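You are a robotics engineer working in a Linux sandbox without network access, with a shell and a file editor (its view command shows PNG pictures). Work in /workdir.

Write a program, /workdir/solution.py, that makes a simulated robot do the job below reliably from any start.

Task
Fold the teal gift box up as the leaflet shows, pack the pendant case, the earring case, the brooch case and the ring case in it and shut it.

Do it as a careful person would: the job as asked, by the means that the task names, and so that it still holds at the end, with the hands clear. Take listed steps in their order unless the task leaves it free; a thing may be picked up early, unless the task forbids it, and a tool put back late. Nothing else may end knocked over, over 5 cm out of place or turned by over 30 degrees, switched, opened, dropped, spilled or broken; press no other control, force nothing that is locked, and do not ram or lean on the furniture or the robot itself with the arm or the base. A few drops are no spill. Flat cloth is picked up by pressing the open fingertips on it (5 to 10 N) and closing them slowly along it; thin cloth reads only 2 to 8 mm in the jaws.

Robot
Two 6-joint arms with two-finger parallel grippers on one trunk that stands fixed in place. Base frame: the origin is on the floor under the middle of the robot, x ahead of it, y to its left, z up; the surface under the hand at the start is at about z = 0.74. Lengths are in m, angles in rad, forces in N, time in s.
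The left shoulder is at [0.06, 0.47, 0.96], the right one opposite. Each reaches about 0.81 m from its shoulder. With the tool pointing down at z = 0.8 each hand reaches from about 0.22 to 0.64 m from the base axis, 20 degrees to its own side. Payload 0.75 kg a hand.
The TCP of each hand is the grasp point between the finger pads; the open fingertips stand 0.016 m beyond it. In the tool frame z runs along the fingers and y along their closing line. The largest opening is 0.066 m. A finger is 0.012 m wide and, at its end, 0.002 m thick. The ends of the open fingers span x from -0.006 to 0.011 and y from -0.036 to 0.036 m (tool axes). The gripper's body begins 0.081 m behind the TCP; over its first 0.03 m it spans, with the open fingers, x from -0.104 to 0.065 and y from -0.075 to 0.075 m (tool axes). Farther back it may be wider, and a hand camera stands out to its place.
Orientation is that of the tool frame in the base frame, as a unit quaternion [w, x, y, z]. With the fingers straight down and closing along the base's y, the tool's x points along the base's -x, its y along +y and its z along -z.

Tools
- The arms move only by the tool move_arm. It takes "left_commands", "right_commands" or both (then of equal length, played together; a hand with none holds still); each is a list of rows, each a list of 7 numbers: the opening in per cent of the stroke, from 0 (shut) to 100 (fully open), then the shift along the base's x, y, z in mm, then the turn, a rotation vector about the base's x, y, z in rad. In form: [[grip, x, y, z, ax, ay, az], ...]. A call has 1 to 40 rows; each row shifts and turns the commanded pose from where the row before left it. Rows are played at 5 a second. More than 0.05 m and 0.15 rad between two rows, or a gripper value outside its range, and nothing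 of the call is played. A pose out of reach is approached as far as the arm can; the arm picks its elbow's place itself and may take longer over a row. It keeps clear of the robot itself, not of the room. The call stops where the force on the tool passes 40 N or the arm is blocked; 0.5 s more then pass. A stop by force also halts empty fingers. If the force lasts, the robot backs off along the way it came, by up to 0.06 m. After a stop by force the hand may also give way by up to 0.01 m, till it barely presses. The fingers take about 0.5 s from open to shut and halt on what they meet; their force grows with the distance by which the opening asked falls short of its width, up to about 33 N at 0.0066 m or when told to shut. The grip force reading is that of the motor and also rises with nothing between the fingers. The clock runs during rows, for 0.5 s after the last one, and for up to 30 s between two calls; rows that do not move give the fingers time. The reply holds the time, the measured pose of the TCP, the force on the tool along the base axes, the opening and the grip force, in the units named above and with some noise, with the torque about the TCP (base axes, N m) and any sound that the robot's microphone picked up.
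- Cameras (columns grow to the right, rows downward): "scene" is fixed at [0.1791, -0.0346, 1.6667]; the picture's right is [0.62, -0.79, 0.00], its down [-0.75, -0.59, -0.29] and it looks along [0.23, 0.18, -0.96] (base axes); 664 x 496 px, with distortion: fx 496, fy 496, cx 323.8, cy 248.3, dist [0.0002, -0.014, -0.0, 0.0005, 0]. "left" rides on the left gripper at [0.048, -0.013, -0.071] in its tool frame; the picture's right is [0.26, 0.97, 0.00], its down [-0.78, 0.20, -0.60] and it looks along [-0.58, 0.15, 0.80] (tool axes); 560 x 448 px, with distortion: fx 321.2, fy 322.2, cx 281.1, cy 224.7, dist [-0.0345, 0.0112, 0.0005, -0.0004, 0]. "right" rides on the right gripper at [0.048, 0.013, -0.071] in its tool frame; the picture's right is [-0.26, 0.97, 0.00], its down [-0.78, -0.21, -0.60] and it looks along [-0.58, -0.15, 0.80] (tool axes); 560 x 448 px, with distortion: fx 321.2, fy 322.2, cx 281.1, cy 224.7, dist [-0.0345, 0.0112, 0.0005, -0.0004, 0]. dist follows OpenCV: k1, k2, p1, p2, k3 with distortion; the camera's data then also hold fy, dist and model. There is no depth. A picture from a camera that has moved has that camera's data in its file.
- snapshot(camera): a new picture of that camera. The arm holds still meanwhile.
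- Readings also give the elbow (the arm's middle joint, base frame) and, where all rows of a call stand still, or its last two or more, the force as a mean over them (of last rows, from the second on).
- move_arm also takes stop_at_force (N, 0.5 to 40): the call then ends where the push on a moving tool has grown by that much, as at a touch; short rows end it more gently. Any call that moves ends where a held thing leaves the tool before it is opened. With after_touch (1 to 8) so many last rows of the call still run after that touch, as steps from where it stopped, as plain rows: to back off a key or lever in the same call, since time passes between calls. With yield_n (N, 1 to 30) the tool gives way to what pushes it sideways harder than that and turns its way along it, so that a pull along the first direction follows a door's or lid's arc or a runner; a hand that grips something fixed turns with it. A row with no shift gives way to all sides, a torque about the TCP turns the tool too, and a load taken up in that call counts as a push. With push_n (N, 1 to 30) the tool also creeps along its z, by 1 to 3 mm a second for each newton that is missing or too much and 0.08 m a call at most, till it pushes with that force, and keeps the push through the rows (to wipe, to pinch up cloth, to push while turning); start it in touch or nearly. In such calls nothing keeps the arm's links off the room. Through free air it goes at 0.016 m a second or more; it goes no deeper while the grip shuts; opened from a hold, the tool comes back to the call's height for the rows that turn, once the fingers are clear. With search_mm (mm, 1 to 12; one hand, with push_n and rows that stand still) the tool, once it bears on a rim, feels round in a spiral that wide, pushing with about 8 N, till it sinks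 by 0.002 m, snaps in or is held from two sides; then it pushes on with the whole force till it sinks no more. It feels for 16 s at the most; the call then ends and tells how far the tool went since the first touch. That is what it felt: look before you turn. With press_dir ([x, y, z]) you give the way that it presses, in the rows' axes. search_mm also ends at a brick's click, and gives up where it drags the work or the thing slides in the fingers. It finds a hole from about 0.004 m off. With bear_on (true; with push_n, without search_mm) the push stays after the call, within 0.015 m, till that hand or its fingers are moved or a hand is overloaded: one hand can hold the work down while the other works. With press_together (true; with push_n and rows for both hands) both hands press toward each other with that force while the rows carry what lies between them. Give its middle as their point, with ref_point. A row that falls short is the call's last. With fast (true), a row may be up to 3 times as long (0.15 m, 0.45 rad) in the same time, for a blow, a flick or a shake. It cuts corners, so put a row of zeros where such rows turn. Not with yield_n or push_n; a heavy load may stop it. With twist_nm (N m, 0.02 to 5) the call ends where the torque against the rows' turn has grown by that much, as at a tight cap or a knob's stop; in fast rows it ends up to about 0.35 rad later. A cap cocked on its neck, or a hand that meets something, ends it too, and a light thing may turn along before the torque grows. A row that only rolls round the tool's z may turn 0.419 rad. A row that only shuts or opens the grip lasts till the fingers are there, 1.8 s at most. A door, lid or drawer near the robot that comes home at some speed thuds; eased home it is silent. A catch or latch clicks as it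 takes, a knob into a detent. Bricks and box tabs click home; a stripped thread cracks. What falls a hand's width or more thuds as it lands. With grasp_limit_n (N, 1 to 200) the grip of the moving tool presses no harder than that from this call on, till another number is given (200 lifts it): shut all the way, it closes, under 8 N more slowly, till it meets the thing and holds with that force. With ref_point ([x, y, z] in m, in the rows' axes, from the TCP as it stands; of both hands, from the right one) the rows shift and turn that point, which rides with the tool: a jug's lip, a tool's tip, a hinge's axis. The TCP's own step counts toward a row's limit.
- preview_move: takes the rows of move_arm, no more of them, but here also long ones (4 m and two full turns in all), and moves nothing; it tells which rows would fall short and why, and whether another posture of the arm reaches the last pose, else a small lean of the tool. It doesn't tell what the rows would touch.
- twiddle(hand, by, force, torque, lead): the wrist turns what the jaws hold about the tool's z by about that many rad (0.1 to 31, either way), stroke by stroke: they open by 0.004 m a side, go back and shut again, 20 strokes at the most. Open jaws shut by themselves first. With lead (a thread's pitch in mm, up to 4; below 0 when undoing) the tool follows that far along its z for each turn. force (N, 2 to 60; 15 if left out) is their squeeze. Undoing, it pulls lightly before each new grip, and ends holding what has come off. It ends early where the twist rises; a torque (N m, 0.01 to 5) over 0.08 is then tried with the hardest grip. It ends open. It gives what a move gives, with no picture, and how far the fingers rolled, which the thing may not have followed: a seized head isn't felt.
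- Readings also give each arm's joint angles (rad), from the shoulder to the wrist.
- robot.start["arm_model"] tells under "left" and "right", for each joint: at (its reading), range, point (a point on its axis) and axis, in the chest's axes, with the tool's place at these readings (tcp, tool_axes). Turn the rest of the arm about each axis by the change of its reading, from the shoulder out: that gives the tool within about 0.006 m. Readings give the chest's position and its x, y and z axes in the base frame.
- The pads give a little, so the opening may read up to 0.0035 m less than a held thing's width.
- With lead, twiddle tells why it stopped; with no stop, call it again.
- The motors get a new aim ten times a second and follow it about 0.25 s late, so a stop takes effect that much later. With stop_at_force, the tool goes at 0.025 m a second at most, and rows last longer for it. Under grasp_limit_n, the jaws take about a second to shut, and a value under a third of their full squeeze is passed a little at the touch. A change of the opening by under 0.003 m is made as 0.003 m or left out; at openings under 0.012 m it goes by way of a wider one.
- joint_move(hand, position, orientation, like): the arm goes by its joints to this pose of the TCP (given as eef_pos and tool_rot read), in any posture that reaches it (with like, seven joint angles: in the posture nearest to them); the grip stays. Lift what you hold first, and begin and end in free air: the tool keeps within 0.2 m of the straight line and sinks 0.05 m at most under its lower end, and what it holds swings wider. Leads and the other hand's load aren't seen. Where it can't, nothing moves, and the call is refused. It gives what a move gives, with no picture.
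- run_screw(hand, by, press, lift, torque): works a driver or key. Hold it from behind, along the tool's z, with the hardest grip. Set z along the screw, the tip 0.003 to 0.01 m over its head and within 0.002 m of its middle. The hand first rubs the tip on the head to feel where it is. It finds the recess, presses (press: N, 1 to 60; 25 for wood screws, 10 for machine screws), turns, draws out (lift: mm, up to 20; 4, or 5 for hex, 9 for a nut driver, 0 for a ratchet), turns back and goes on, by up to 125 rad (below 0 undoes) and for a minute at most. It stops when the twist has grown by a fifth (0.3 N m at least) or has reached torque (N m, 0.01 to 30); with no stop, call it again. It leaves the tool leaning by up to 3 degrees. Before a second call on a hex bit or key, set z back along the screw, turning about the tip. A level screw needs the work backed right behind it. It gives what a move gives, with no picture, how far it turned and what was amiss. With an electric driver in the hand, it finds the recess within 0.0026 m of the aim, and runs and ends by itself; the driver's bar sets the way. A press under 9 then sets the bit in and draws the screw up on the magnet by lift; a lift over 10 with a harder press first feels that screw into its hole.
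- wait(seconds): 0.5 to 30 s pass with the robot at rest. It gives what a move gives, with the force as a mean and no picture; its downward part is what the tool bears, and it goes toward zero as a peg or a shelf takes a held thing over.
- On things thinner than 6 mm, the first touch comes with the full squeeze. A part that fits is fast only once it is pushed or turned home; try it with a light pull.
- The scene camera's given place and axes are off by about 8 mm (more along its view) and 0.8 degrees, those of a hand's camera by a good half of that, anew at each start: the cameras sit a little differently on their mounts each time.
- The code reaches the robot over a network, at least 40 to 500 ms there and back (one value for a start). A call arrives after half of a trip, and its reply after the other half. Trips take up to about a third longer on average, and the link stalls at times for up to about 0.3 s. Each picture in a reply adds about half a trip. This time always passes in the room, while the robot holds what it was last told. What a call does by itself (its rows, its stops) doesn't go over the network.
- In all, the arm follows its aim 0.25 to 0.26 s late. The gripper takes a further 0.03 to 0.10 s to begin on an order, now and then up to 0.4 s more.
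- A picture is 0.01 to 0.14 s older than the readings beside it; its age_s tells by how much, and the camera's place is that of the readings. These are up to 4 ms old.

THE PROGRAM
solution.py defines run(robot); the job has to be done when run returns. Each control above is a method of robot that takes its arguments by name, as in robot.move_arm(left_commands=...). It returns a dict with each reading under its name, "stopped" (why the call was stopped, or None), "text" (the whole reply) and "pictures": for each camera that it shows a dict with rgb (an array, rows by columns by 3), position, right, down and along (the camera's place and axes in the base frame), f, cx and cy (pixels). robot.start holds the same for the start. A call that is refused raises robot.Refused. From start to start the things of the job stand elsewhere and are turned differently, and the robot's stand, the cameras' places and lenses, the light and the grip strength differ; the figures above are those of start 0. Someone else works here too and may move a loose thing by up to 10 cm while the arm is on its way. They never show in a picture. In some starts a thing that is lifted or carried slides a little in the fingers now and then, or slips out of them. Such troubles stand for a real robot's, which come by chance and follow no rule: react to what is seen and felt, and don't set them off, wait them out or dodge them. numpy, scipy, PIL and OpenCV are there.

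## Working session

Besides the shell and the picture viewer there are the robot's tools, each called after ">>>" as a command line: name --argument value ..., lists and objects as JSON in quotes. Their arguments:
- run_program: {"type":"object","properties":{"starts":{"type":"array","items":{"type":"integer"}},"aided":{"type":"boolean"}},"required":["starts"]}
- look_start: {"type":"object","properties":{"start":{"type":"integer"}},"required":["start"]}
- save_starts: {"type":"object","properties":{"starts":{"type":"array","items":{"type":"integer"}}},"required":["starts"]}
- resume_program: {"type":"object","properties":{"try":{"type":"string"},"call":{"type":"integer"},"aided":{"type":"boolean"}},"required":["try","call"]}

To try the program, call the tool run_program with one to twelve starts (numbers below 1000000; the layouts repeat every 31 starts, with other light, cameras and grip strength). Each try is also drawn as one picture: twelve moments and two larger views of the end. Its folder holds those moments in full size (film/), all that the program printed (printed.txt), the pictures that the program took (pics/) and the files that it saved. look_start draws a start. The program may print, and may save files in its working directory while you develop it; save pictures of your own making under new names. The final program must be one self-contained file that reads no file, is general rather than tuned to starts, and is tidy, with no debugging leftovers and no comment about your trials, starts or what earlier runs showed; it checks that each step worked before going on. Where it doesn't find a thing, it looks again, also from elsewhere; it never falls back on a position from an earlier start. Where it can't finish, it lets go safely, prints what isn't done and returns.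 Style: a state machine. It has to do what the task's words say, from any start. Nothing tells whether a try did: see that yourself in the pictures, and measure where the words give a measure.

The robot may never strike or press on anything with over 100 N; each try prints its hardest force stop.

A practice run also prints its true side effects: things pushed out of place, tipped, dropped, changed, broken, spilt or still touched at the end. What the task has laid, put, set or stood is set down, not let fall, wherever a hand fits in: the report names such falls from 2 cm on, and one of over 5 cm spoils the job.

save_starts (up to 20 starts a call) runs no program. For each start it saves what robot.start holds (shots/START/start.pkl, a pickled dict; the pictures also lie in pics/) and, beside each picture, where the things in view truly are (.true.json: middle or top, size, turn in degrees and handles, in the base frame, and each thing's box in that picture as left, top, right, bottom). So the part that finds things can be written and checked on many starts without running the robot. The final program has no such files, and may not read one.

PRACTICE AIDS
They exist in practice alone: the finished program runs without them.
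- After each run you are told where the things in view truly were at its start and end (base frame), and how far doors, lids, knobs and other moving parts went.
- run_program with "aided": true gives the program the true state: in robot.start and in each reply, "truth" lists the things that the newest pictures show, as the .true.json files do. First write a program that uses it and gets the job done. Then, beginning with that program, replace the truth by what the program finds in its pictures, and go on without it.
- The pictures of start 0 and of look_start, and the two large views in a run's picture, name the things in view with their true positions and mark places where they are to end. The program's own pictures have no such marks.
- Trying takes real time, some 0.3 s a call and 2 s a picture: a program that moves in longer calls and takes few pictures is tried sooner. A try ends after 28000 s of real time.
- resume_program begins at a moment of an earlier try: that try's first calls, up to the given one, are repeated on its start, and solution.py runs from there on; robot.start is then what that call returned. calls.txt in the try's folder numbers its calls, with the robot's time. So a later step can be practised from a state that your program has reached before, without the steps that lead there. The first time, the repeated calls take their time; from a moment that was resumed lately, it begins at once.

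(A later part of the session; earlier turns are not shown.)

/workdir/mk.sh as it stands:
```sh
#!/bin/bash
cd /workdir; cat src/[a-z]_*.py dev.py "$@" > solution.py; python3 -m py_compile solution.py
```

```bash
cd /workdir && cat src/f_acts.py src/h_job.py dev.py
```

```text
# ---------------------------------------------------------------- looking

SIGHT = {"left": unit([-0.72, 0.15, 0.68]), "right": unit([-0.72, -0.15, 0.68])}    # clear of the fingers, tool axes
LENS = np.array([0.048, 0.0, -0.071])
SURE = 60                                  # the lead in pixels from which a crease's angle counts as seen


def view_poses(rig, side, target, distances, leans=(0, 25, 45)):
    """(pose, joints) from which this hand's camera sees a point, with room all round the hand."""
    chain, found = rig.hands[side].chain, []
    card = carry(rig.belief.box(), card_points(rig.belief.angles()))
    home = np.arctan2(*(chain.shoulder - target)[1::-1])
    for distance, lean, veer, spin in product(distances, leans, (0, -60, 60), range(0, 360, 60)):
        if lean or not veer:
            rot = (turn((home + veer * DEG) * EZ) @ turn(lean * DEG * EY) @ turn(spin * DEG * EZ) @ turn(40 * DEG * EY)
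                   @ DOWN)
            pose = frame(rot, target - rot @ (LENS + distance * SIGHT[side]))
            q = chain.joints(pose)
            corners = hand_corners(pose, STROKE)
            if (chain.room(q) > 0.15 and corners[:, 2].min() > TABLE_Z + 0.06 and rig.room.hand_fits(corners - 0.02 * EX)
                    and clearance(pose, STROKE, card, card) > 0.015):
                found.append((pose, q))
    return found


def parking(side):
    sign = 1 if side == "left" else -1
    return frame(turn(-sign * 0.3 * EZ) @ DOWN, (0.32, sign * 0.42, TABLE_Z + 0.17))


def park(rig, *sides):
    rig.play({side: rig.route(side, parking(side)) for side in sides if gap(rig.aim(side), parking(side))[0] > 0.01})


def make_way(rig, side, *poses):
    """Park the other hand if it is near any of these poses or the way there."""
    other, path = OTHER[side], [rig.aim(side), *poses]
    spots = [between(a, b, share) for a, b in zip(path, path[1:]) for share in (0.33, 0.67, 1)]
    swept = np.concatenate([hand_balls(shifted(spot, z * EZ), STROKE) for spot in spots for z in (0, 0.08)])
    if balls_apart(swept, hand_balls(rig.aim(other), STROKE)) < 0.08:
        park(rig, other)


def views_of(rig, target, sides=SIDES, leans=(0, 25, 45)):
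    """Pictures of a point, each from another place: by the hands' cameras, and at last from above."""
    lenses = []
    for side in (*sides, *sides):
        views = [(pose, q) for pose, q in view_poses(rig, side, target, (0.2, 0.26), leans)
                 if all(np.linalg.norm(carry(pose, LENS) - lens) > 0.09 for lens in lenses)]
        if views:
            pose, _ = min(views, key=lambda view: np.linalg.norm((view[1] - rig.hands[side].q) * (2, 2, 2, 1, 1, 0.6)))
            lenses.append(carry(pose, LENS))
            make_way(rig, side, pose)
            rig.travel(side, pose, STROKE)
            yield rig.picture(side)
    park(rig, *SIDES)
    yield rig.picture("scene")


def take_in(belief, picture, creases=(), searches=((0.025, 15 * DEG), (0.125, 45 * DEG))):
    """Bring the box's estimate up to date. Returns which of some creases showed, or None if the box did not."""
    before = belief.mean.copy(), belief.cov.copy()
    for reach in (None, *searches):
        if reach:
            belief.search([picture], reach)
        shown = {}
        if creases:
            unfitted = belief.mean.copy(), belief.cov.copy()
            belief.fit_box(picture, borne_by(creases))
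            shown = {name: angle for name, (angle, lead) in belief.scan(picture, creases).items() if lead > SURE}
            belief.mean, belief.cov = unfitted
        for name, angle in shown.items():
            belief.guess(name, angle, 3 * DEG)
        if belief.fit_box(picture):
            return list(shown)
        belief.mean, belief.cov = before[0].copy(), before[1].copy()
    return None


def examine(rig, creases, side="left"):
    """Look at the box until it is found and the first of these creases shows."""
    belief = rig.belief
    panel = creases[0] if creases else "floor"
    target = carry(belief.box(), card_points(belief.angles(), [panel]).mean(axis=0))
    for picture in views_of(rig, target, (side, OTHER[side]), (25, 45)):
        shown = take_in(belief, picture, creases)
        if shown is not None and set(creases[:1]) <= set(shown):
            return
    raise Trouble(f"the {panel} of the box is not to be seen")


def confirm(rig, side):
    """Before touching the box: see from close by that it lies where it was."""
    belief, before = rig.belief, rig.belief.box()
    belief.loosen("place", [1.5 * MM, 1.5 * MM, 0.005])
    if take_in(belief, rig.picture(side), searches=()) is None and take_in(belief, rig.picture("scene")) is None:
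        raise Trouble("the box is not to be seen")
    distance, angle = gap(before, belief.box())
    if distance > 0.015 or angle > 6 * DEG:
        raise Trouble("the box has moved")


def survey(rig, side, count):
    """Pictures of the blank from postures as unlike as can be, which show the arm's own errors."""
    views = view_poses(rig, side, rig.belief.box()[:3, 3], (0.22, 0.30))
    taken, chosen = [rig.hands[side].q], []
    for _ in range(min(count, len(views))):
        pose, q = max(views, key=lambda view: min(np.linalg.norm((view[1] - q) * (2, 2, 2, 1, 1.5, 0.6)) for q in taken))
        taken.append(q)
        chosen.append((pose, q))
    while chosen:
        pose, _ = chosen.pop(int(np.argmin([abs(q - rig.hands[side].q).max() for _, q in chosen])))
        make_way(rig, side, pose)
        rig.travel(side, pose, STROKE, margin=0.04)
        yield rig.picture(side)


def overlook(rig):
    """With the hands out of the way, see the box and what stands around it from above. Returns the picture."""
    park(rig, *SIDES)
    picture = rig.picture("scene")
    if take_in(rig.belief, picture) is not None:
        rig.room.see(rig.belief, picture)
    return picture


# ---------------------------------------------------------------- touching the box

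def on_box(rig, keys):
    box = rig.belief.box()
    return [Key(box @ key.pose, key.opening, box[:3, :3] @ key.push) for key in keys]


def shut_on(keys):
    return [key._replace(opening=0.0) for key in keys]


def follow(rig, side, keys, speed=0.05, **options):
    """Play keys that are given in the box frame."""
    stopped = rig.move(side, *on_box(rig, keys), speed=speed, **options)
    if stopped:
        raise Trouble(f"the {side} hand was stopped: {stopped}")


def follow_held(rig, side, keys, speed):
    """Play keys while the other hand, which bears on the box, pushes against them."""
    track, holder = rig.track(side, on_box(rig, keys), speed), rig.hands[OTHER[side]]
    stopped = rig.play({side: track,
                        holder.side: [(holder.goal, 0.0, (-0.6, -0.6, 0) * push + holder.push * EZ) for *_, push in track]})
    if stopped:
        raise Trouble(f"the {side} hand was stopped: {stopped}")


def reach_for(rig, side, stroke):
    """Bring a hand to the start of a stroke and look from there. Returns the keys for the box as it is seen."""
    rig.travel(side, rig.belief.box() @ stroke.keys[0].pose, stroke.keys[0].opening)
    confirm(rig, side)
    return stroke.make(rig.belief.angles())


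def press(rig, side, hold, force, look=True):
    """Put the shut fingers on the box and bear down on it."""
    def over(height):
        return rig.within_reach(side, shifted(rig.belief.box() @ hold.poses[0], height * EZ))

    if look:
        make_way(rig, side, over(0))
        rig.travel(side, over(0.04), STROKE)
        confirm(rig, side)
    rig.travel(side, over(0.04), 0.0)
    rig.move(side, over(0.008))
    follow(rig, side, [hold.keys[0], hold.keys[0]._replace(push=-force * EZ)], 0.03)
    rig.belief.loosen("place", [2 * MM, 2 * MM, 0.01])


def unpress(rig, side):
    rig.move(side, rig.aim(side), rig.within_reach(side, shifted(rig.aim(side), 0.05 * EZ)))
    rig.belief.loosen("place", [2 * MM, 2 * MM, 0.01])


def haul(rig, way):
    """Slide the box through these places: by a standing wall if it has one, else under the pressing fingers."""
    belief = rig.belief
    while way:
        angles, boxes = belief.angles(), placed([belief["place"], *way])
        walls = standing_walls(angles)
        grips = [grip for wall in walls
                 for grip in choices(partial(wall_keys, wall), angles, [wall, *ROLL], u=millimetres(0, -30, 30),
                                     pitch=degrees(0, -25, 25, -45, 45), flip=FLIPS)]
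        options = []
        for grip, side in product(grips or holds_on(product([0], (0, -45, 45), [3]), [angles]), SIDES):
            ease, chain = grip.ease(rig, side, boxes), rig.hands[side].chain
            steady = np.r_[True, abs(np.diff(chain.joints(boxes @ grip.poses[-1]), axis=0)).max(axis=1) < 1]
            span = np.cumprod(np.isfinite(ease) & steady).sum()
            options.append((span, ease[:span].min(initial=1), side, grip))
        span, _, side, grip = max(options, key=lambda option: option[:2])
        if span < 2:
            raise Trouble("no hand can slide the box")
        make_way(rig, side, *(boxes[:span] @ grip.poses[-1]))
        if grips:
            keys = reach_for(rig, side, grip)
            follow(rig, side, keys)
            if rig.grip(side, 0.0, grasp_limit_n=15) < 0.5 * MM:
                raise Trouble("the fingers missed the wall")
            rig.move(side, *[shifted(box @ keys[-1].pose, MM * EZ) for box in boxes[1:span]], speed=0.06)
            rig.grip(side, FORK, grasp_limit_n=200)
            rig.back_off(side, 0.04)
        else:
            press(rig, side, grip, 6.0)
            rig.move(side, *[Key(box @ grip.poses[0], 0.0, -6 * EZ) for box in boxes[1:span]], speed=0.05)
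            unpress(rig, side)
        belief.guess("place", way[span - 2], [5 * MM, 5 * MM, 0.05])
        examine(rig, [], side)
        distance, angle = gap(belief.box(), boxes[span - 1])
        way = way[span - 1:] if distance < 0.025 and angle < 12 * DEG else []


# ---------------------------------------------------------------- the job

class Job:
    """The state machine. Each state is a method that returns the next one."""

    TRIES, SETBACKS = 5, 14                    # how often one step is tried, and how many troubles are borne in all

    def __init__(self, robot):
        self.rig = Rig(robot)
        self.plan, self.hauls, self.tries, self.troubles = None, 0, Counter(), []
        self.calibrated = False

    def run(self):
        state = self.find
        while state:
            try:
                state = state()
            except (Trouble, self.rig.robot.Refused) as trouble:
                self.troubles.append(str(trouble))
                if state == self.give_up:
                    break
                state = self.recover if len(self.troubles) < self.SETBACKS else self.give_up
        self.report()

    def find(self):
        """Find the flat blank, and learn from looking at it how the arms and the cameras truly stand."""
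        rig, belief = self.rig, self.rig.belief
        pictures = [rig.picture(camera, None if self.troubles else rig.robot.start) for camera in (*SIDES, "scene")]
        for picture in pictures[:2]:
            belief.fit_tips(picture)
            rig.anchor(picture.camera)
        belief.guess("place", find_blank(belief, pictures), [0.02, 0.02, 0.06])
        if not any([belief.fit_box(picture) for picture in pictures]):
            raise Trouble("the blank is not to be seen")
        rig.room.see(belief, pictures[2])
        spot_cases(rig, pictures[2], CASES)
        pictures = [picture for side in SIDES[::-1] for picture in survey(rig, side, 5)
                    if take_in(belief, picture) is not None]
        if len(pictures) < 6:
            raise Trouble("the blank does not show well enough")
        for picture in pictures:
            rig.room.see(belief, picture)
        spot_cases(rig, overlook(rig), CASES)
        self.calibrated = True
        return self.choose

    def open_steps(self):
        """The makers of the tasks that may come next."""
        rig, angles = self.rig, self.rig.belief.angles()
        steps = folding_steps(angles)
        loose = [name for name in CASES if name not in rig.belief.packed]
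        if steps or is_shut(angles):
            return steps
        if loose:
            locate(rig, loose[0])
            return self.open_steps() if loose[0] in rig.belief.packed else [partial(packing, rig, loose[0])]
        return [partial(shutting, angles)]

    def choose(self):
        """Pick the next step and the way to do it; slide the box first if the arms cannot do it where it lies."""
        steps = self.open_steps()
        if not steps:
            return self.finish
        content = 0.05 if self.hauls == 0 else -1.0
        self.plan, way = plan_any(self.rig, steps, content)
        if way:
            overlook(self.rig)
            self.plan, way = plan_any(self.rig, steps, content)
        if not way:
            return self.perform
        self.hauls += 1
        if self.hauls > self.TRIES:
            raise Trouble("the box cannot be brought into reach")
        haul(self.rig, way)
        return self.choose

    def perform(self):
        task, self.hauls = self.plan.task, 0
        self.tries[task.name] += 1
        if self.tries[task.name] > self.TRIES:
            self.troubles.append(f"it did not work to {task.name}")
            return self.give_up
        task.perform(self.rig, self.plan)
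        return self.check

    def check(self):
        """See what the step has done to the creases; the next choice goes by that."""
        if self.plan.task.creases:
            examine(self.rig, self.plan.task.creases, self.plan.side)
        return self.choose

    def let_go(self):
        rig = self.rig
        for side, hand in rig.hands.items():
            rig.anchor(side)
            if gap(rig.aim(side), parking(side))[0] > 0.02:
                holds = hand.opening < hand.width - MM
                rig.grip(side, min(hand.width + 0.012, STROKE) if holds else hand.opening, grasp_limit_n=200)
                rig.back_off(side, 0.04)
        park(rig, *SIDES)

    def recover(self):
        """Get the hands clear and see afresh how things stand."""
        self.let_go()
        if not self.calibrated:
            return self.find
        self.rig.belief.loosen("place", [8 * MM, 8 * MM, 0.05])
        overlook(self.rig)
        examine(self.rig, self.plan.task.creases if self.plan else [])
        return self.choose

    def finish(self):
        park(self.rig, *SIDES)

    def give_up(self):
        self.let_go()

    def report(self):
        angles = self.rig.belief.angles()
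        undone = ["folding the box"] * bool(folding_steps(angles))
        undone += [f"packing the {name}" for name in CASES if name not in self.rig.belief.packed]
        undone += ["shutting the lid"] * (not is_shut(angles))
        print(f"Not done: {', '.join(undone)} ({self.troubles[-1]})." if undone else "The box is folded, packed and shut.")


def run(robot):
    Job(robot).run()


# ======================================================= dev harness
import pickle, os, time, traceback
np.set_printoptions(precision=1, suppress=True, linewidth=220)
RESUME = None; STOP = None; SPLIT = (); PICS = True
def say(*a):
    open('log.txt', 'a').write(' '.join(str(x) for x in a) + '\n')
SHORT = {'left side': 'Ls', 'right side': 'Rs', 'left front ear': 'LF', 'right front ear': 'RF', 'left back ear': 'LB', 'right back ear': 'RB',
         'front': 'fr', 'top': 'top', 'inner': 'in', 'back': 'bk', 'lid': 'lid', 'left wing': 'Lw', 'right wing': 'Rw', 'flap': 'flap'}
THEIRS = {'front': 'front wall', 'top': 'wall top', 'inner': 'inner wall', 'back': 'back wall', 'flap': 'lid flap', 'left wing': 'left lid wing', 'right wing': 'right lid wing'}
class Recorder:
    def __init__(s, robot):
        s.r = robot; s.start = robot.start; s.Refused = robot.Refused; s.n = 0; s.calls = []; s.truth = {}; s.fresh = set(); s.note(robot.start); s.last = robot.start
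    def note(s, r):
        if r.get('truth'):
            t = r['truth']; t = t['things'] if isinstance(t, dict) else t
            s.fresh = {x['name'] for x in t}
            for x in t: s.truth[x['name']] = x
    def __getattr__(s, name):
        f = getattr(s.r, name)
        def call(**kw):
            s.n += 1
            r = f(**kw); s.note(r)
            if 'clock' in r: s.last = r
            ex = [l for l in r['text'].split('\n') if not l.startswith(('stops so far', 'clock', 'left_', 'right_', 'chest', 'left joints', 'right joints'))]
            if name != 'snapshot' and (r.get('stopped') or ex): say('   !', s.n, name, r.get('stopped') or '', ex)
            s.calls.append((s.n, name, kw, {k: v for k, v in r.items() if k not in ('pictures', 'text')}))
            return r
        return call
JOB = []
def tang(k):
    R = JOB[0].rig.robot; n = 'teal gift box ' + THEIRS.get(k, k); t = R.truth.get(n)
    return '%.0f%s' % (t['now'], '' if n in R.fresh else '?') if t else '-'
def focus():
    P = JOB[0].plan
    if not P or not P.task.creases: return []
    c = P.task.creases
    return ['front', 'top', 'inner', 'left side', 'right side', 'left front ear'] if 'top' in c else ['back', 'lid', 'flap', 'left wing', 'right wing'] if 'lid' in c else c
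def tstate():
    R = JOB[0].rig.robot; b = R.truth.get('teal gift box')
    return ('T %.0f %.0f %.0f y%.0f t%s ' % (*np.array(b['centre']) * 1000, b['yaw'], b['tilt']) if b else '') + ' '.join('%s %s' % (SHORT[k], tang(k)) for k in focus()) if b else ''
def st(rig, side, tag=''):
    h = rig.hands[side]; inv = inverse(rig.belief.box())
    p = carry(inv @ rig.pose(side), TIP) * 1000; a = carry(inv @ rig.aim(side), TIP) * 1000
    say('%3d   %s %s' % (rig.robot.n, tag, side[0]), p.round().astype(int), 'miss', p - a, 'F', (inv[:3, :3] @ h.force).round().astype(int), 'w %.1f' % (h.width * 1000), '|', tstate())
def overlay(B, p, name):
    im = np.ascontiguousarray(p.rgb[..., ::-1].clip(0, 255).astype(np.uint8))
    px, ac, _ = B.box_edges(p, B.hidden(p, B.camera(p), 7))
    if len(px):
        off, ok = p.falling_edges(p.teal, px, ac, np.full(len(px), 2.5), 4)
        for u, o, k in zip(px, off, ok): cv2.circle(im, tuple(np.round(u * 16).astype(int)), 14, (0, 255, 255) if k and abs(o) < 1.3 else (0, 0, 255), -1, shift=4)
    cv2.imwrite(name + '.jpg', im)
SCANS = []
_scan = Belief.scan
def scan(self, p, c):
    r = _scan(self, p, c); SCANS.append(' '.join('%s %.0f(%.0f)' % (SHORT[k], a / DEG, l) for k, (a, l) in r.items())); return r
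Belief.scan = scan
_take_in = take_in
def take_in(B, p, creases=(), **k):
    SCANS.clear(); r = _take_in(B, p, creases, **k); R = JOB[0].rig.robot
    if PICS: overlay(B, p, 'o%03d' % R.n)
    off = [(SHORT[k], round(B.angle(k) / DEG), tang(k)) for k in SHORT if tang(k) != '-' and tang(k)[-1] != '?' and abs(float(tang(k)) - B.angle(k) / DEG) > 6]
    say('%3d  look' % R.n, p.camera[0], 'ok' if r is not None else 'FAIL', '%d/%d %.2f' % B.quality, 'B %.0f %.0f y%.1f' % tuple(B['place'] * (1000, 1000, 1 / DEG)), ' '.join('%s %.0f' % (SHORT[k], B.angle(k) / DEG) for k in creases), SCANS or '', '|', tstate(), 'OFF %s' % off if off else ''); return r
_find_case = find_case
def find_case(B, p, name, near, reach):
    pl, sc = _find_case(B, p, name, near, reach); R = JOB[0].rig.robot; t = R.truth.get(name)
    say('%3d  case' % R.n, p.camera[0], name[:4], '%.2f' % sc, None if pl is None else pl * (1000, 1000, 1 / DEG), t and (t['centre'], t['yaw'], t['tilt'])); return pl, sc
def splitting(f, tag):
    def g(rig, side, keys, *a, **k):
        keys = list(keys); P = JOB[0].plan; n = 2 if P and any(s in P.task.name for s in SPLIT) else 999
        for i in range(0, len(keys), n):
            try: f(rig, side, keys[i:i + n], *a, **k)
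            finally:
                A = keys[i:i + n][-1].angles
                st(rig, side, tag + (' ' + str([round(A[c] / DEG) for c in P.task.creases]) if A and P else ''))
    return g
follow = splitting(follow, 'f'); follow_held = splitting(follow_held, 'h')
_grip = Rig.grip
def grip(rig, side, *a, **k):
    r = _grip(rig, side, *a, **k); st(rig, side, 'grip %s' % k.get('grasp_limit_n', '')); return r
Rig.grip = grip
_both = Rig.move_both
def move_both(rig, w, speed):
    r = _both(rig, w, speed); st(rig, list(w)[0], 'both'); return r
Rig.move_both = move_both
_plan_any = plan_any
def plan_any(rig, makers, content):
    t = time.process_time(); P, way = _plan_any(rig, makers, content)
    num = lambda m: [round(float(a), 3) for a in m.args if isinstance(a, (int, float))]
    say('%3d PLAN %.0fs' % (rig.robot.n, time.process_time() - t), P.task.name, P.side, '%.2f' % P.score, num(P.stroke.make), [(np.round(h.poses[0][:3, 3] * 1000).astype(int).tolist(), num(h.make)) for h in P.holds], len(way) or '', way[-1] * (1000, 1000, 1 / DEG) if way else ''); return P, way
def checkpoint(job):
    rig = job.rig; B = rig.belief
    pickle.dump(dict(n=rig.robot.n, mean=B.mean, cov=B.cov, packed=B.packed, hands={s: {k: v for k, v in vars(h).items() if k != 'chain'} for s, h in rig.hands.items()}, truth=rig.robot.truth, bare=np.packbits(rig.room.bare), cases=rig.room.cases, hauls=job.hauls), open('ck_%d.pkl' % rig.robot.n, 'wb'))
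def restore(job, path):
    rig = job.rig; c = pickle.load(open(path, 'rb')); rig.robot.n = c['n']; B = rig.belief; B.mean, B.cov, B.packed = c['mean'], c['cov'], c['packed']
    for s, h in rig.hands.items(): vars(h).update(c['hands'][s])
    rig.robot.truth = {**c['truth'], **rig.robot.truth}; rig.room.bare = np.unpackbits(c['bare'])[:len(rig.room.bare)] > 0; rig.room.cases = c['cases']; rig.room.measure(); job.hauls = c['hauls']; job.calibrated = True
class Halt(Exception): pass
class DevJob(Job):
    def find(self):
        if RESUME and not self.calibrated: restore(self, RESUME); return self.choose
        return Job.find(self)
    def choose(self):
        checkpoint(self); say('%3d == choose t=%.0f' % (self.rig.robot.n, self.rig.robot.last.get('clock', 0))); return Job.choose(self)
    def perform(self):
        if STOP and STOP(self): raise Halt(self.plan.task.name)
        return Job.perform(self)
    def recover(self):
        say('%3d TROUBLE' % self.rig.robot.n, self.troubles[-1]); return Job.recover(self)
    def give_up(self):
        say('%3d GIVE UP' % self.rig.robot.n, self.troubles[-1]); return Job.give_up(self)
def run(robot):
    job = DevJob(Recorder(robot)); JOB[:] = [job]
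    try: job.run()
    except Halt as e: say('halt before', e)
    except Exception: say(traceback.format_exc()); print(traceback.format_exc()[-600:])
    say('END', job.rig.robot.n, dict((k, v) for k, v in job.tries.items() if v > 1), job.troubles, ' '.join('%s %s' % (v, tang(k)) for k, v in SHORT.items()))
    pickle.dump(job.rig.robot.calls, open('calls.pkl', 'wb'))
```

```bash
cd /workdir && cat src/g_steps.py
```

```text
# ---------------------------------------------------------------- folding

HOLD = 15.0                                # how hard the other hand bears on the blank, in N
PITCHES = degrees(0, -15, 15, -30, 30, cost=0.006)
# For each kind of panel: how far it is swept, and the least angle at which it has to rest afterwards.
BENDS = {"side": (158, 70), "ear": (160, 68), "front": (95, 25), "wing": (172, 83), "flap": (127, 42), "back": (91, 18)}


def kind_of(crease):
    return crease.split()[-1]


def set_after(angle):
    """The angle that a crease springs back to after it was bent this far."""
    return max(0.0, 0.6 * (angle - 14 * DEG))


def holding(strokes, xs, ys, z=3):
    """The holds on a grid of spots (in mm) that stay clear of the card while these strokes fold it."""
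    return holds_on(product(xs, ys, [z]), [key.angles for key in strokes[0].keys]) if strokes else []


def expect(belief, **angles):
    for name, angle in angles.items():
        belief.guess(name, angle, 8 * DEG)


def lifting(crease, angles):
    flat = [name for name in PANELS if angles.get(name, 0.0) < 7 * DEG]
    shift = 35 if kind_of(crease) == "side" else 15
    strokes = choices(partial(lift_keys, crease), angles, flat, u=millimetres(0, -shift, shift),
                      pitch=degrees(0, -15, 15, -30, 30, cost=0.01), flip=FLIPS)
    return Task(f"lift the {crease}", ["top", "inner"] if crease == "inner" else [crease], strokes, [], lift)


def lift(rig, plan):
    side = plan.side
    make_way(rig, side, rig.belief.box() @ plan.stroke.poses[0])
    keys = reach_for(rig, side, plan.stroke)
    follow(rig, side, keys[1:5], 0.025)
    rig.grip(side, 0.0, grasp_limit_n=12)
    follow(rig, side, shut_on(keys[5:-3]), 0.025)
    rig.hands[side].opening = rig.hands[side].width
    follow(rig, side, keys[-3:], 0.04, grasp_limit_n=200)
    rig.belief.loosen("place", [6 * MM, 6 * MM, 0.03])
    expect(rig.belief, **{plan.task.creases[0]: 15 * DEG})


def sweeping(creases, angles):
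    crease, kind = creases[0], kind_of(creases[0])
    shift, away = 30 if kind in ("side", "front") else 15, np.sign(PANELS[crease].axis[1])
    strokes = choices(partial(sweep_keys, creases, BENDS[kind][0] * DEG), angles, creases,
                      u=millimetres(0, -shift, shift), lean=degrees(22, 32, best=28), pitch=PITCHES, flip=FLIPS)
    spots = {"side": (away * np.array([50, 30, 10]), (0, -40, 40)), "front": ((0, -25, 25), (10, 40)),
             "wing": (away * np.array([50, 10]), (150, 180, 210)), "flap": ((0, -30, 30), (120, 140))}[kind]
    return Task(f"fold the {crease} up", list(creases), strokes, [holding(strokes, *spots)], sweep)


def sweep(rig, plan):
    side, crease = plan.side, plan.task.creases[0]
    press(rig, OTHER[side], plan.holds[0], HOLD)
    keys = reach_for(rig, side, plan.stroke)
    rest = set_after(keys[-1].angles[crease] - 8 * DEG)
    follow(rig, side, keys[1:2])
    rig.settle(side)
    follow_held(rig, side, keys[2:], 0.04)
    follow_held(rig, side, [key._replace(push=NO_PUSH) for key in keys[:1:-1] if key.angles[crease] > rest - 15 * DEG], 0.08)
    rig.back_off(side, 0.045)
    unpress(rig, OTHER[side])
    expect(rig.belief, **{crease: rest})
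    for name in borne_by([crease]):
        rig.belief.loosen(name, 5 * DEG)


def twisting(ear, angles):
    strokes = choices(partial(ear_keys, ear), angles, [ear, PANELS[ear].parent], pitch=degrees(0, -15, 15), flip=FLIPS)
    holds = holding(strokes, (0, -40, 40), -PANELS[ear].axis[0] * np.array([0, 40, 85]))
    return Task(f"fold the {ear} in", [ear], strokes, [holds], partial(bend, ear, 80 * DEG, 12.0, HOLD))


def crimping(angles):
    strokes = choices(crimp_keys, angles, ROLL, u=millimetres(0, -30, 30), pitch=PITCHES, flip=FLIPS)
    return Task("crease the inner wall", list(ROLL), strokes, [holding(strokes, (0, -35, 35), (45, 90))],
                partial(bend, "inner", 38 * DEG, 200.0, HOLD))


def raising(angles):
    wings = ["left wing", "right wing"]
    strokes = choices(back_keys, angles, wings, wing=dict.fromkeys(wings, 0.0), along=millimetres(155, 170, best=170),
                      lean=degrees(0, 15), share={0.3: 0.05, 0.5: 0.0}, flip=FLIPS)
    return Task("raise the back wall", ["back", "lid"], strokes, [holding(strokes, (0, -60, 60), [-63], 44)],
                partial(bend, "back", 34 * DEG, 8.0, 22.0))


def bend(crease, rest, squeeze, force, rig, plan):
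    """Take a panel by its faces, carry it through the stroke and back to where its crease will rest, and let go."""
    side = plan.side
    press(rig, OTHER[side], plan.holds[0], force)
    keys = reach_for(rig, side, plan.stroke)
    follow(rig, side, keys[:2])
    if rig.grip(side, 0.0, grasp_limit_n=squeeze) > 7 * MM:
        raise Trouble(f"the fingers did not close on the {crease}")
    follow(rig, side, shut_on(keys[2:]), 0.06)
    follow(rig, side, shut_on(key for key in keys[::-1] if key.angles[crease] > rest), 0.08)
    rig.grip(side, keys[0].opening, grasp_limit_n=200)
    rig.back_off(side, 0.04)
    unpress(rig, OTHER[side])
    expect(rig.belief, **{crease: rest})
    for name in hinged_on(crease):
        rig.belief.loosen(name, 3 * DEG)


def rolling(angles):
    ears = ["left front ear", "right front ear"]
    strokes = choices(roll_keys, angles, [*ROLL, *ears], u=millimetres(0, -15, 15, -30, 30), lean=degrees(32, best=32),
                      pitch=degrees(0, -15, 15, cost=0.008), flip=FLIPS)
    on_top = holds_on(product((-74, 74), [-63], [46.5]), [strokes[0].keys[-1].angles]) if strokes else []
    return Task("fold the inner wall down", list(ROLL), strokes, [holding(strokes, (0, -25, 25), [48]), on_top], roll)


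def roll(rig, plan):
    """Roll the front over its ears and pinch it; then press on its top and ease the pinch till the tabs click home."""
    side, other = plan.side, OTHER[plan.side]
    press(rig, other, plan.holds[0], 18.0)
    keys = reach_for(rig, side, plan.stroke)
    rig.sounds = ""
    follow_held(rig, side, keys[1:], 0.04)
    rig.move(side, Key(rig.aim(side), 0.0))
    if rig.grip(side, 0.0) < 12 * MM:
        unpress(rig, other)
        expect(rig.belief, front=SQUARE, top=58 * DEG, inner=122 * DEG)
        press(rig, other, plan.holds[1], 26.0, look=False)
        for squeeze in (9, 6, 3, 1):
            if rig.sounds.count("click") < 2:
                rig.grip(side, 0.0, grasp_limit_n=squeeze)
                rig.wait(1.0)
    rig.grip(side, FORK, grasp_limit_n=200)
    rig.back_off(side, 0.05)
    unpress(rig, other)
    expect(rig.belief, **dict(zip(ROLL, np.multiply((89, 81, 99) if "click" in rig.sounds else (53, 30, 68), DEG))))
    for name in ("left side", "right side", "left front ear", "right front ear"):
        rig.belief.guess(name, (88 if "click" in rig.sounds else 80) * DEG, 4 * DEG)


def step_for(crease, angles):
    """What has to be done next to a crease, as a maker of that task; None if it is folded."""
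    kind, angle = kind_of(crease), angles[crease]
    if angle < BENDS[kind][1] * DEG:
        if kind == "ear":
            return partial(twisting, crease, angles)
        if kind == "back":
            return partial(raising, angles)
        creases = ROLL if kind == "front" else (crease,)
        if sum(angles[name] for name in creases) < 6 * DEG:
            return partial(lifting, creases[-1], angles)
        return partial(sweeping, creases, angles)
    if kind == "front" and not is_latched(angles):
        return partial(crimping if angles["inner"] < 22 * DEG else rolling, angles)
    return None


FOLDS = [("left side", "right side"), ("left front ear", "right front ear", "left back ear", "right back ear"),
         ("front",), ("left wing", "right wing", "flap"), ("back",)]


def folding_steps(angles):
    """The steps that are open in the first stage of the folding that is not done."""
    for stage in FOLDS:
        steps = [step for step in (step_for(crease, angles) for crease in stage) if step]
        if steps:
            return steps
    return []


# ---------------------------------------------------------------- packing

def spot_cases(rig, picture, names, reach=0.14, least=0.8):
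    """Look for cases near where they were last seen, and note where they are. Returns the names of those found."""
    belief, room, found = rig.belief, rig.room, []
    for name in names:
        last = place_of(belief.box() @ belief.packed[name]) if name in belief.packed else room.cases.get(name)
        place, score = find_case(belief, picture, name, *(((0.4, -0.05), 0.36) if last is None else (last, reach)))
        if score > (0.88 if last is None else least):
            period = SQUARE if CASES[name][0] == CASES[name][1] else np.pi
            place[2] -= 0 if last is None else period * np.round((place[2] - last[2]) / period)
            in_box = inverse(belief.box()) @ placed(place)
            belief.packed.pop(name, None)
            if lies_inside(name, in_box):
                belief.packed[name] = in_box
            else:
                room.cases[name] = place
            found.append(name)
    room.measure()
    return found


def locate(rig, name):
    """Find a case, and note where the other loose ones lie."""
    loose = [other for other in CASES if other not in rig.belief.packed or other == name]
    if name in spot_cases(rig, overlook(rig), loose):
        return
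    for near in (rig.room.cases.get(name, (0.42, -0.14)), rig.belief["place"]):
        for picture in views_of(rig, np.r_[near[:2], TABLE_Z], ("right", "left"), (0, 25)):
            rig.belief.packed.pop(name, None)
            rig.room.cases[name] = np.r_[near[:2], 0.0]
            if name in spot_cases(rig, picture, [name], 0.2):
                return
    raise Trouble(f"the {name} is not to be seen")


def packing(rig, name):
    belief, angles, case = rig.belief, rig.belief.angles(), placed(rig.room.cases[name])
    packed = [case_points(other, at) for other, at in belief.packed.items()]
    in_box = np.concatenate([card_points(angles, CREASES), *packed])
    around = np.concatenate([carry(belief.box(), in_box)] + [
        case_points(other, placed(at)) for other, at in rig.room.cases.items() if other not in (name, *belief.packed)])
    turns = np.arange(4) * SQUARE if CASES[name][0] == CASES[name][1] else (0, np.pi)
    slots = [frame(turn(yaw * EZ), (x * (CASES[name][0] + 7 * MM), y, 0))
             for x, y, yaw in product((-1, 1), (-22 * MM, 25 * MM), turns)]
    slots = [slot for slot in slots if all(cdist(case_points(name, slot), points).min() > 4 * MM for points in packed)]
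    strokes = []
    for axis, (pitch, cost), flip in product((0, 1), degrees(0, -15, 15, -28, 28, -40, 40).items(), FLIPS):
        grasp = grasp_key(name, axis, pitch, flip)
        pose, opening = case @ grasp.pose, min(grasp.opening + 6 * MM, STROKE)
        if rig.room.hand_fits(hand_corners(pose, 0)[:8 * len(PALM)]) and clearance(pose, opening, around, around) > 0:
            sides = [side for side in SIDES if rig.hands[side].chain.room(rig.solve(side, pose)) > 0.1]
            strokes += [Stroke(partial(setting_keys, slot, grasp), angles, cost, sides) for slot in slots if sides
                        and clearance(slot @ grasp.pose, grasp.opening, in_box, in_box) > -0.5 * MM]
    return Task(f"pack the {name}", [], strokes, [], partial(pack, name))


def pack(name, rig, plan):
    side, belief, (slot, grasp) = plan.side, rig.belief, plan.stroke.make.args
    before, wide = rig.room.cases[name], min(grasp.opening + 8 * MM, STROKE)

    def over_case(height):
        return rig.within_reach(side, shifted(placed(rig.room.cases[name]) @ grasp.pose, height * EZ))

    park(rig, OTHER[side])
    rig.travel(side, over_case(0.06), STROKE)
    if not spot_cases(rig, rig.picture(side), [name], 0.02, 0.55) or abs(rig.room.cases[name][2] - before[2]) > 0.3:
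        raise Trouble(f"the {name} has moved")
    rig.move(side, Key(over_case(0.022), wide))
    rig.settle(side)
    rig.move(side, over_case(0), speed=0.04)
    if abs(rig.grip(side, 0.0) - grasp.opening + 7.5 * MM) > 4.5 * MM:
        raise Trouble(f"the fingers missed the {name}")
    try:
        keys = shut_on(plan.stroke.keys)
        rig.travel(side, rig.within_reach(side, belief.box() @ keys[0].pose), margin=0.018)
        confirm(rig, side)
        follow(rig, side, keys[:1])
        rig.settle(side)
        follow(rig, side, keys[1:] + [keys[-1]._replace(push=-3 * EZ)], 0.04)
    except Trouble:
        if rig.hands[side].width > grasp.opening / 2:
            rig.travel(side, over_case(0), margin=0.018)
        raise
    rig.move(side, Key(rig.aim(side), 0.0))
    rig.grip(side, grasp.opening)
    follow(rig, side, plan.stroke.keys[::-1])
    belief.packed[name] = slot
    check_packed(rig, side)


def check_packed(rig, side):
    """See each case that should be in the box; one that does not show there counts as loose again."""
    unseen = set(rig.belief.packed)
    for picture in views_of(rig, rig.belief.box()[:3, 3], (side, OTHER[side]), (0, 25)):
        if take_in(rig.belief, picture) is not None:
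            unseen -= set(spot_cases(rig, picture, sorted(unseen), 0.03, 0.55))
        if not unseen:
            return
    for name in unseen:
        del rig.belief.packed[name]


# ---------------------------------------------------------------- shutting

def shutting(angles):
    strokes = choices(lid_keys, angles, COVER, u=millimetres(0), lean=degrees(28, best=28), pitch=PITCHES, flip=FLIPS)
    fronts = choices(front_keys, angles, PANELS, u=millimetres(0), lean=degrees(38, 46, best=40), pitch=PITCHES,
                     flip=FLIPS)
    return Task("shut the lid", ["lid", "back", "flap"], strokes, [fronts], shut)


def shut(rig, plan):
    """One hand brings the lid over; the other holds the box meanwhile, then folds the flap in behind the front wall."""
    belief, side, front, hold = rig.belief, plan.side, OTHER[plan.side], plan.holds[0]
    press(rig, front, hold, 22.0)
    keys = plan.stroke.make(belief.angles())
    rig.travel(side, belief.box() @ keys[0].pose, keys[0].opening)
    follow(rig, side, keys[1:-2])
    follow(rig, front, [Key(shifted(hold.poses[0], np.array(way) * MM), 0.0) for way in (0, (0, -8, 8), (0, -40, 35))])
    follow(rig, side, keys[-2:], 0.04)
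    box, last = belief.box(), keys[-1]
    for name, angle, spread in (("back", SQUARE, 1), ("lid", last.angles["lid"], 4), ("flap", belief.angle("flap"), 4),
                                ("left back ear", SQUARE, 1), ("right back ear", SQUARE, 1)):
        belief.guess(name, angle, spread * DEG)
    belief.loosen("place", [4 * MM, 4 * MM, 0.02])
    take_in(belief, rig.picture(front), searches=[(0.0, 0.0)])
    angles = belief.angles()
    back, lid, flap = (angles[name] for name in COVER)

    def on_flap(lid_angle, flap_angle):
        return tuck_keys([(back, lid_angle, flap_angle)], *hold.make.args, angles)[0]

    def on_lid(angle, down, forward):
        key = lowered(last, angle + last.angles["lid"] - lid, np.array([0, -forward, -down]))
        return Key(box @ key.pose, key.opening, box[:3, :3] @ key.push)

    def together(key, angle, down):
        rig.move_both({front: on_box(rig, [key]), side: [on_lid(angle, down, key.push[1])]}, 0.025)

    key, out = on_flap(lid, flap), panel_frames(np.eye(4), angles)["flap"][:3, :3] @ -EZ
    follow(rig, front, [Key(shifted(key.pose, way), 0.0) for way in (0.012 * out - 0.02 * EY, 0.006 * out)], 0.06)
    rig.settle(front)
    for i, stage in enumerate(np.linspace((lid, flap), (lid + 3 * DEG, 118 * DEG), 6)):
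        key = on_flap(*stage)
        together(key, *((lid, 4) if i < 2 else (lid - 1.5 * DEG, 0)))
    drop = carry(key.pose, TIP)[2] - 48 * MM
    key = key._replace(pose=shifted(key.pose, (0, -0.15 * drop, -drop)), push=key.push - 1.5 * EZ)
    together(key, lid + 0.4 * DEG * drop / MM - 2 * DEG, 0)
    together(key, 80 * DEG, 6)
    together(Key(shifted(key.pose, (0, -0.014, 0.003)), 0.0), 81 * DEG, 8)
    follow(rig, front, [Key(shifted(key.pose, (0, -0.05, 0.035)), 0.0)])
    rig.move(side, on_lid(88 * DEG, 12, 3), on_lid(93 * DEG, 15, 3), speed=0.02)
    rig.move(side, rig.aim(side), shifted(rig.aim(side), box[:3, :3] @ (0, 0.003, 0.008)), speed=0.02)
    rig.back_off(side, 0.05)
    belief.loosen("place", [4 * MM, 4 * MM, 0.02])
    expect(belief, back=88 * DEG, lid=93 * DEG, flap=87 * DEG)


def is_shut(angles):
    return angles["back"] > 80 * DEG and angles["back"] + angles["lid"] > 175 * DEG
```

```bash
cd /workdir && echo "SPLIT=('inner','shut')" > x0.py && ./mk.sh x0.py && echo ok
```

```text
ok
```

>>> run_program --starts '[14]' --aided true

```text
start 14: the program ran to its end; ended at 1024 s after 462 calls; force stops 2, the hardest at 48 N; side effects: none; picture: runs/054_start14/film.png
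truly, at the start (base frame, m): teal gift box middle [0.374, 0.113, 0.741], turned -55.0 degrees; pendant case middle [0.412, -0.235, 0.752], turned 6.0 degrees; teal gift box inside top [0.376, 0.114, 0.743], turned -55.0 degrees; earring case middle [0.494, -0.232, 0.752], turned -4.0 degrees; brooch case middle [0.409, -0.155, 0.752], turned -1.0 degrees; ring case middle [0.491, -0.152, 0.752], turned 10.0 degrees; order tray middle [0.451, -0.193, 0.744], turned 2.0 degrees; polishing cloth middle [0.458, -0.447, 0.756], its own corners [[0.374, -0.413, 0.741], [0.354, -0.495, 0.742], [0.524, -0.445, 0.741], [0.495, -0.322, 0.741]], 32% lying open; teal gift box front wall middle [0.303, 0.063, 0.741], turned to -0.0 degrees (shut 90.0, open 0.0); teal gift box wall top middle [0.284, 0.05, 0.741], turned to -0.0 degrees (shut 90.0, open 0.0); teal gift box inner wall middle [0.265, 0.037, 0.741], turned to 0.0 degrees (shut 90.0, open 0.0); teal gift box left front ear middle [0.241, 0.15, 0.741], turned to -0.0 degrees (shut 90.0, open 0.0); teal gift box left side middle [0.313, 0.2, 0.741], turned to 0.0 degrees (shut 90.0, open 0.0); teal gift box right front ear middle [0.363, -0.025, 0.741], turned to -0.0 degrees (shut 90.0, open 0.0); teal gift box right side middle [0.435, 0.026, 0.741], turned to 0.0 degrees (shut 90.0, open 0.0); teal gift box back wall middle [0.445, 0.163, 0.741], turned to -0.0 degrees (shut 90.0, open 0.0)
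truly, at the end (base frame, m): teal gift box middle [0.366, 0.184, 0.741], turned -156.0 degrees; pendant case middle [0.412, -0.235, 0.752], turned 6.0 degrees; teal gift box inside top [0.367, 0.182, 0.743], turned -156.0 degrees; earring case middle [0.494, -0.232, 0.752], turned -4.0 degrees; brooch case middle [0.409, -0.155, 0.752], turned -1.0 degrees; ring case middle [0.491, -0.152, 0.752], turned 10.0 degrees; teal gift box inner wall middle [0.33, 0.266, 0.799], turned to 44.5 degrees (shut 90.0, open 0.0); teal gift box wall top middle [0.329, 0.268, 0.777], turned to 1.2 degrees (shut 90.0, open 0.0); polishing cloth middle [0.458, -0.447, 0.756], its own corners [[0.374, -0.413, 0.741], [0.354, -0.495, 0.742], [0.524, -0.445, 0.741], [0.495, -0.322, 0.741]], 32% lying open; folded work t-shirt middle [0.425, 0.551, 0.769], turned -86.0 degrees; teal gift box left front ear middle [0.402, 0.272, 0.768], turned to 81.9 degrees (shut 90.0, open 0.0); folded work t-shirt middle [0.43, 0.547, 0.749], turned -89.0 degrees; teal gift box front wall middle [0.335, 0.255, 0.758], turned to 54.2 degrees (shut 90.0, open 0.0); teal gift box right front ear middle [0.276, 0.218, 0.768], turned to 79.6 degrees (shut 90.0, open 0.0); teal gift box left side middle [0.451, 0.221, 0.761], turned to 73.3 degrees (shut 90.0, open 0.0); order tray middle [0.451, -0.193, 0.744], turned 2.0 degrees
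truly, parts that move: teal gift box front wall turns from 90 (shut) to 0 (open) degrees: -0 at the start, -0.2 to 96 on the way, 54.2 at the end; teal gift box wall top turns from 90 (shut) to 0 (open) degrees: -0 at the start, -2.6 to 13.1 on the way, 1.2 at the end; teal gift box inner wall turns from 90 (shut) to 0 (open) degrees: 0 at the start, 0 to 84.8 on the way, 44.5 at the end; teal gift box left front ear turns from 90 (shut) to 0 (open) degrees: -0 at the start, -17.8 to 153.3 on the way, 81.9 at the end; teal gift box left side turns from 90 (shut) to 0 (open) degrees: 0 at the start, 0 to 143.9 on the way, 73.3 at the end; teal gift box right front ear turns from 90 (shut) to 0 (open) degrees: -0 at the start, -12.4 to 148.1 on the way, 79.6 at the end; teal gift box right side turns from 90 (shut) to 0 (open) degrees: 0 at the start, 0 to 141.4 on the way, 73.3 at the end; teal gift box back wall turns from 90 (shut) to 0 (open) degrees: -0 at the start, -0.3 to 0.8 on the way, 0 at the end
Not done: folding the box, packing the pendant case, packing the earring case, packing the brooch case, packing the ring case, shutting the lid (it did not work to crease the inner wall).
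```

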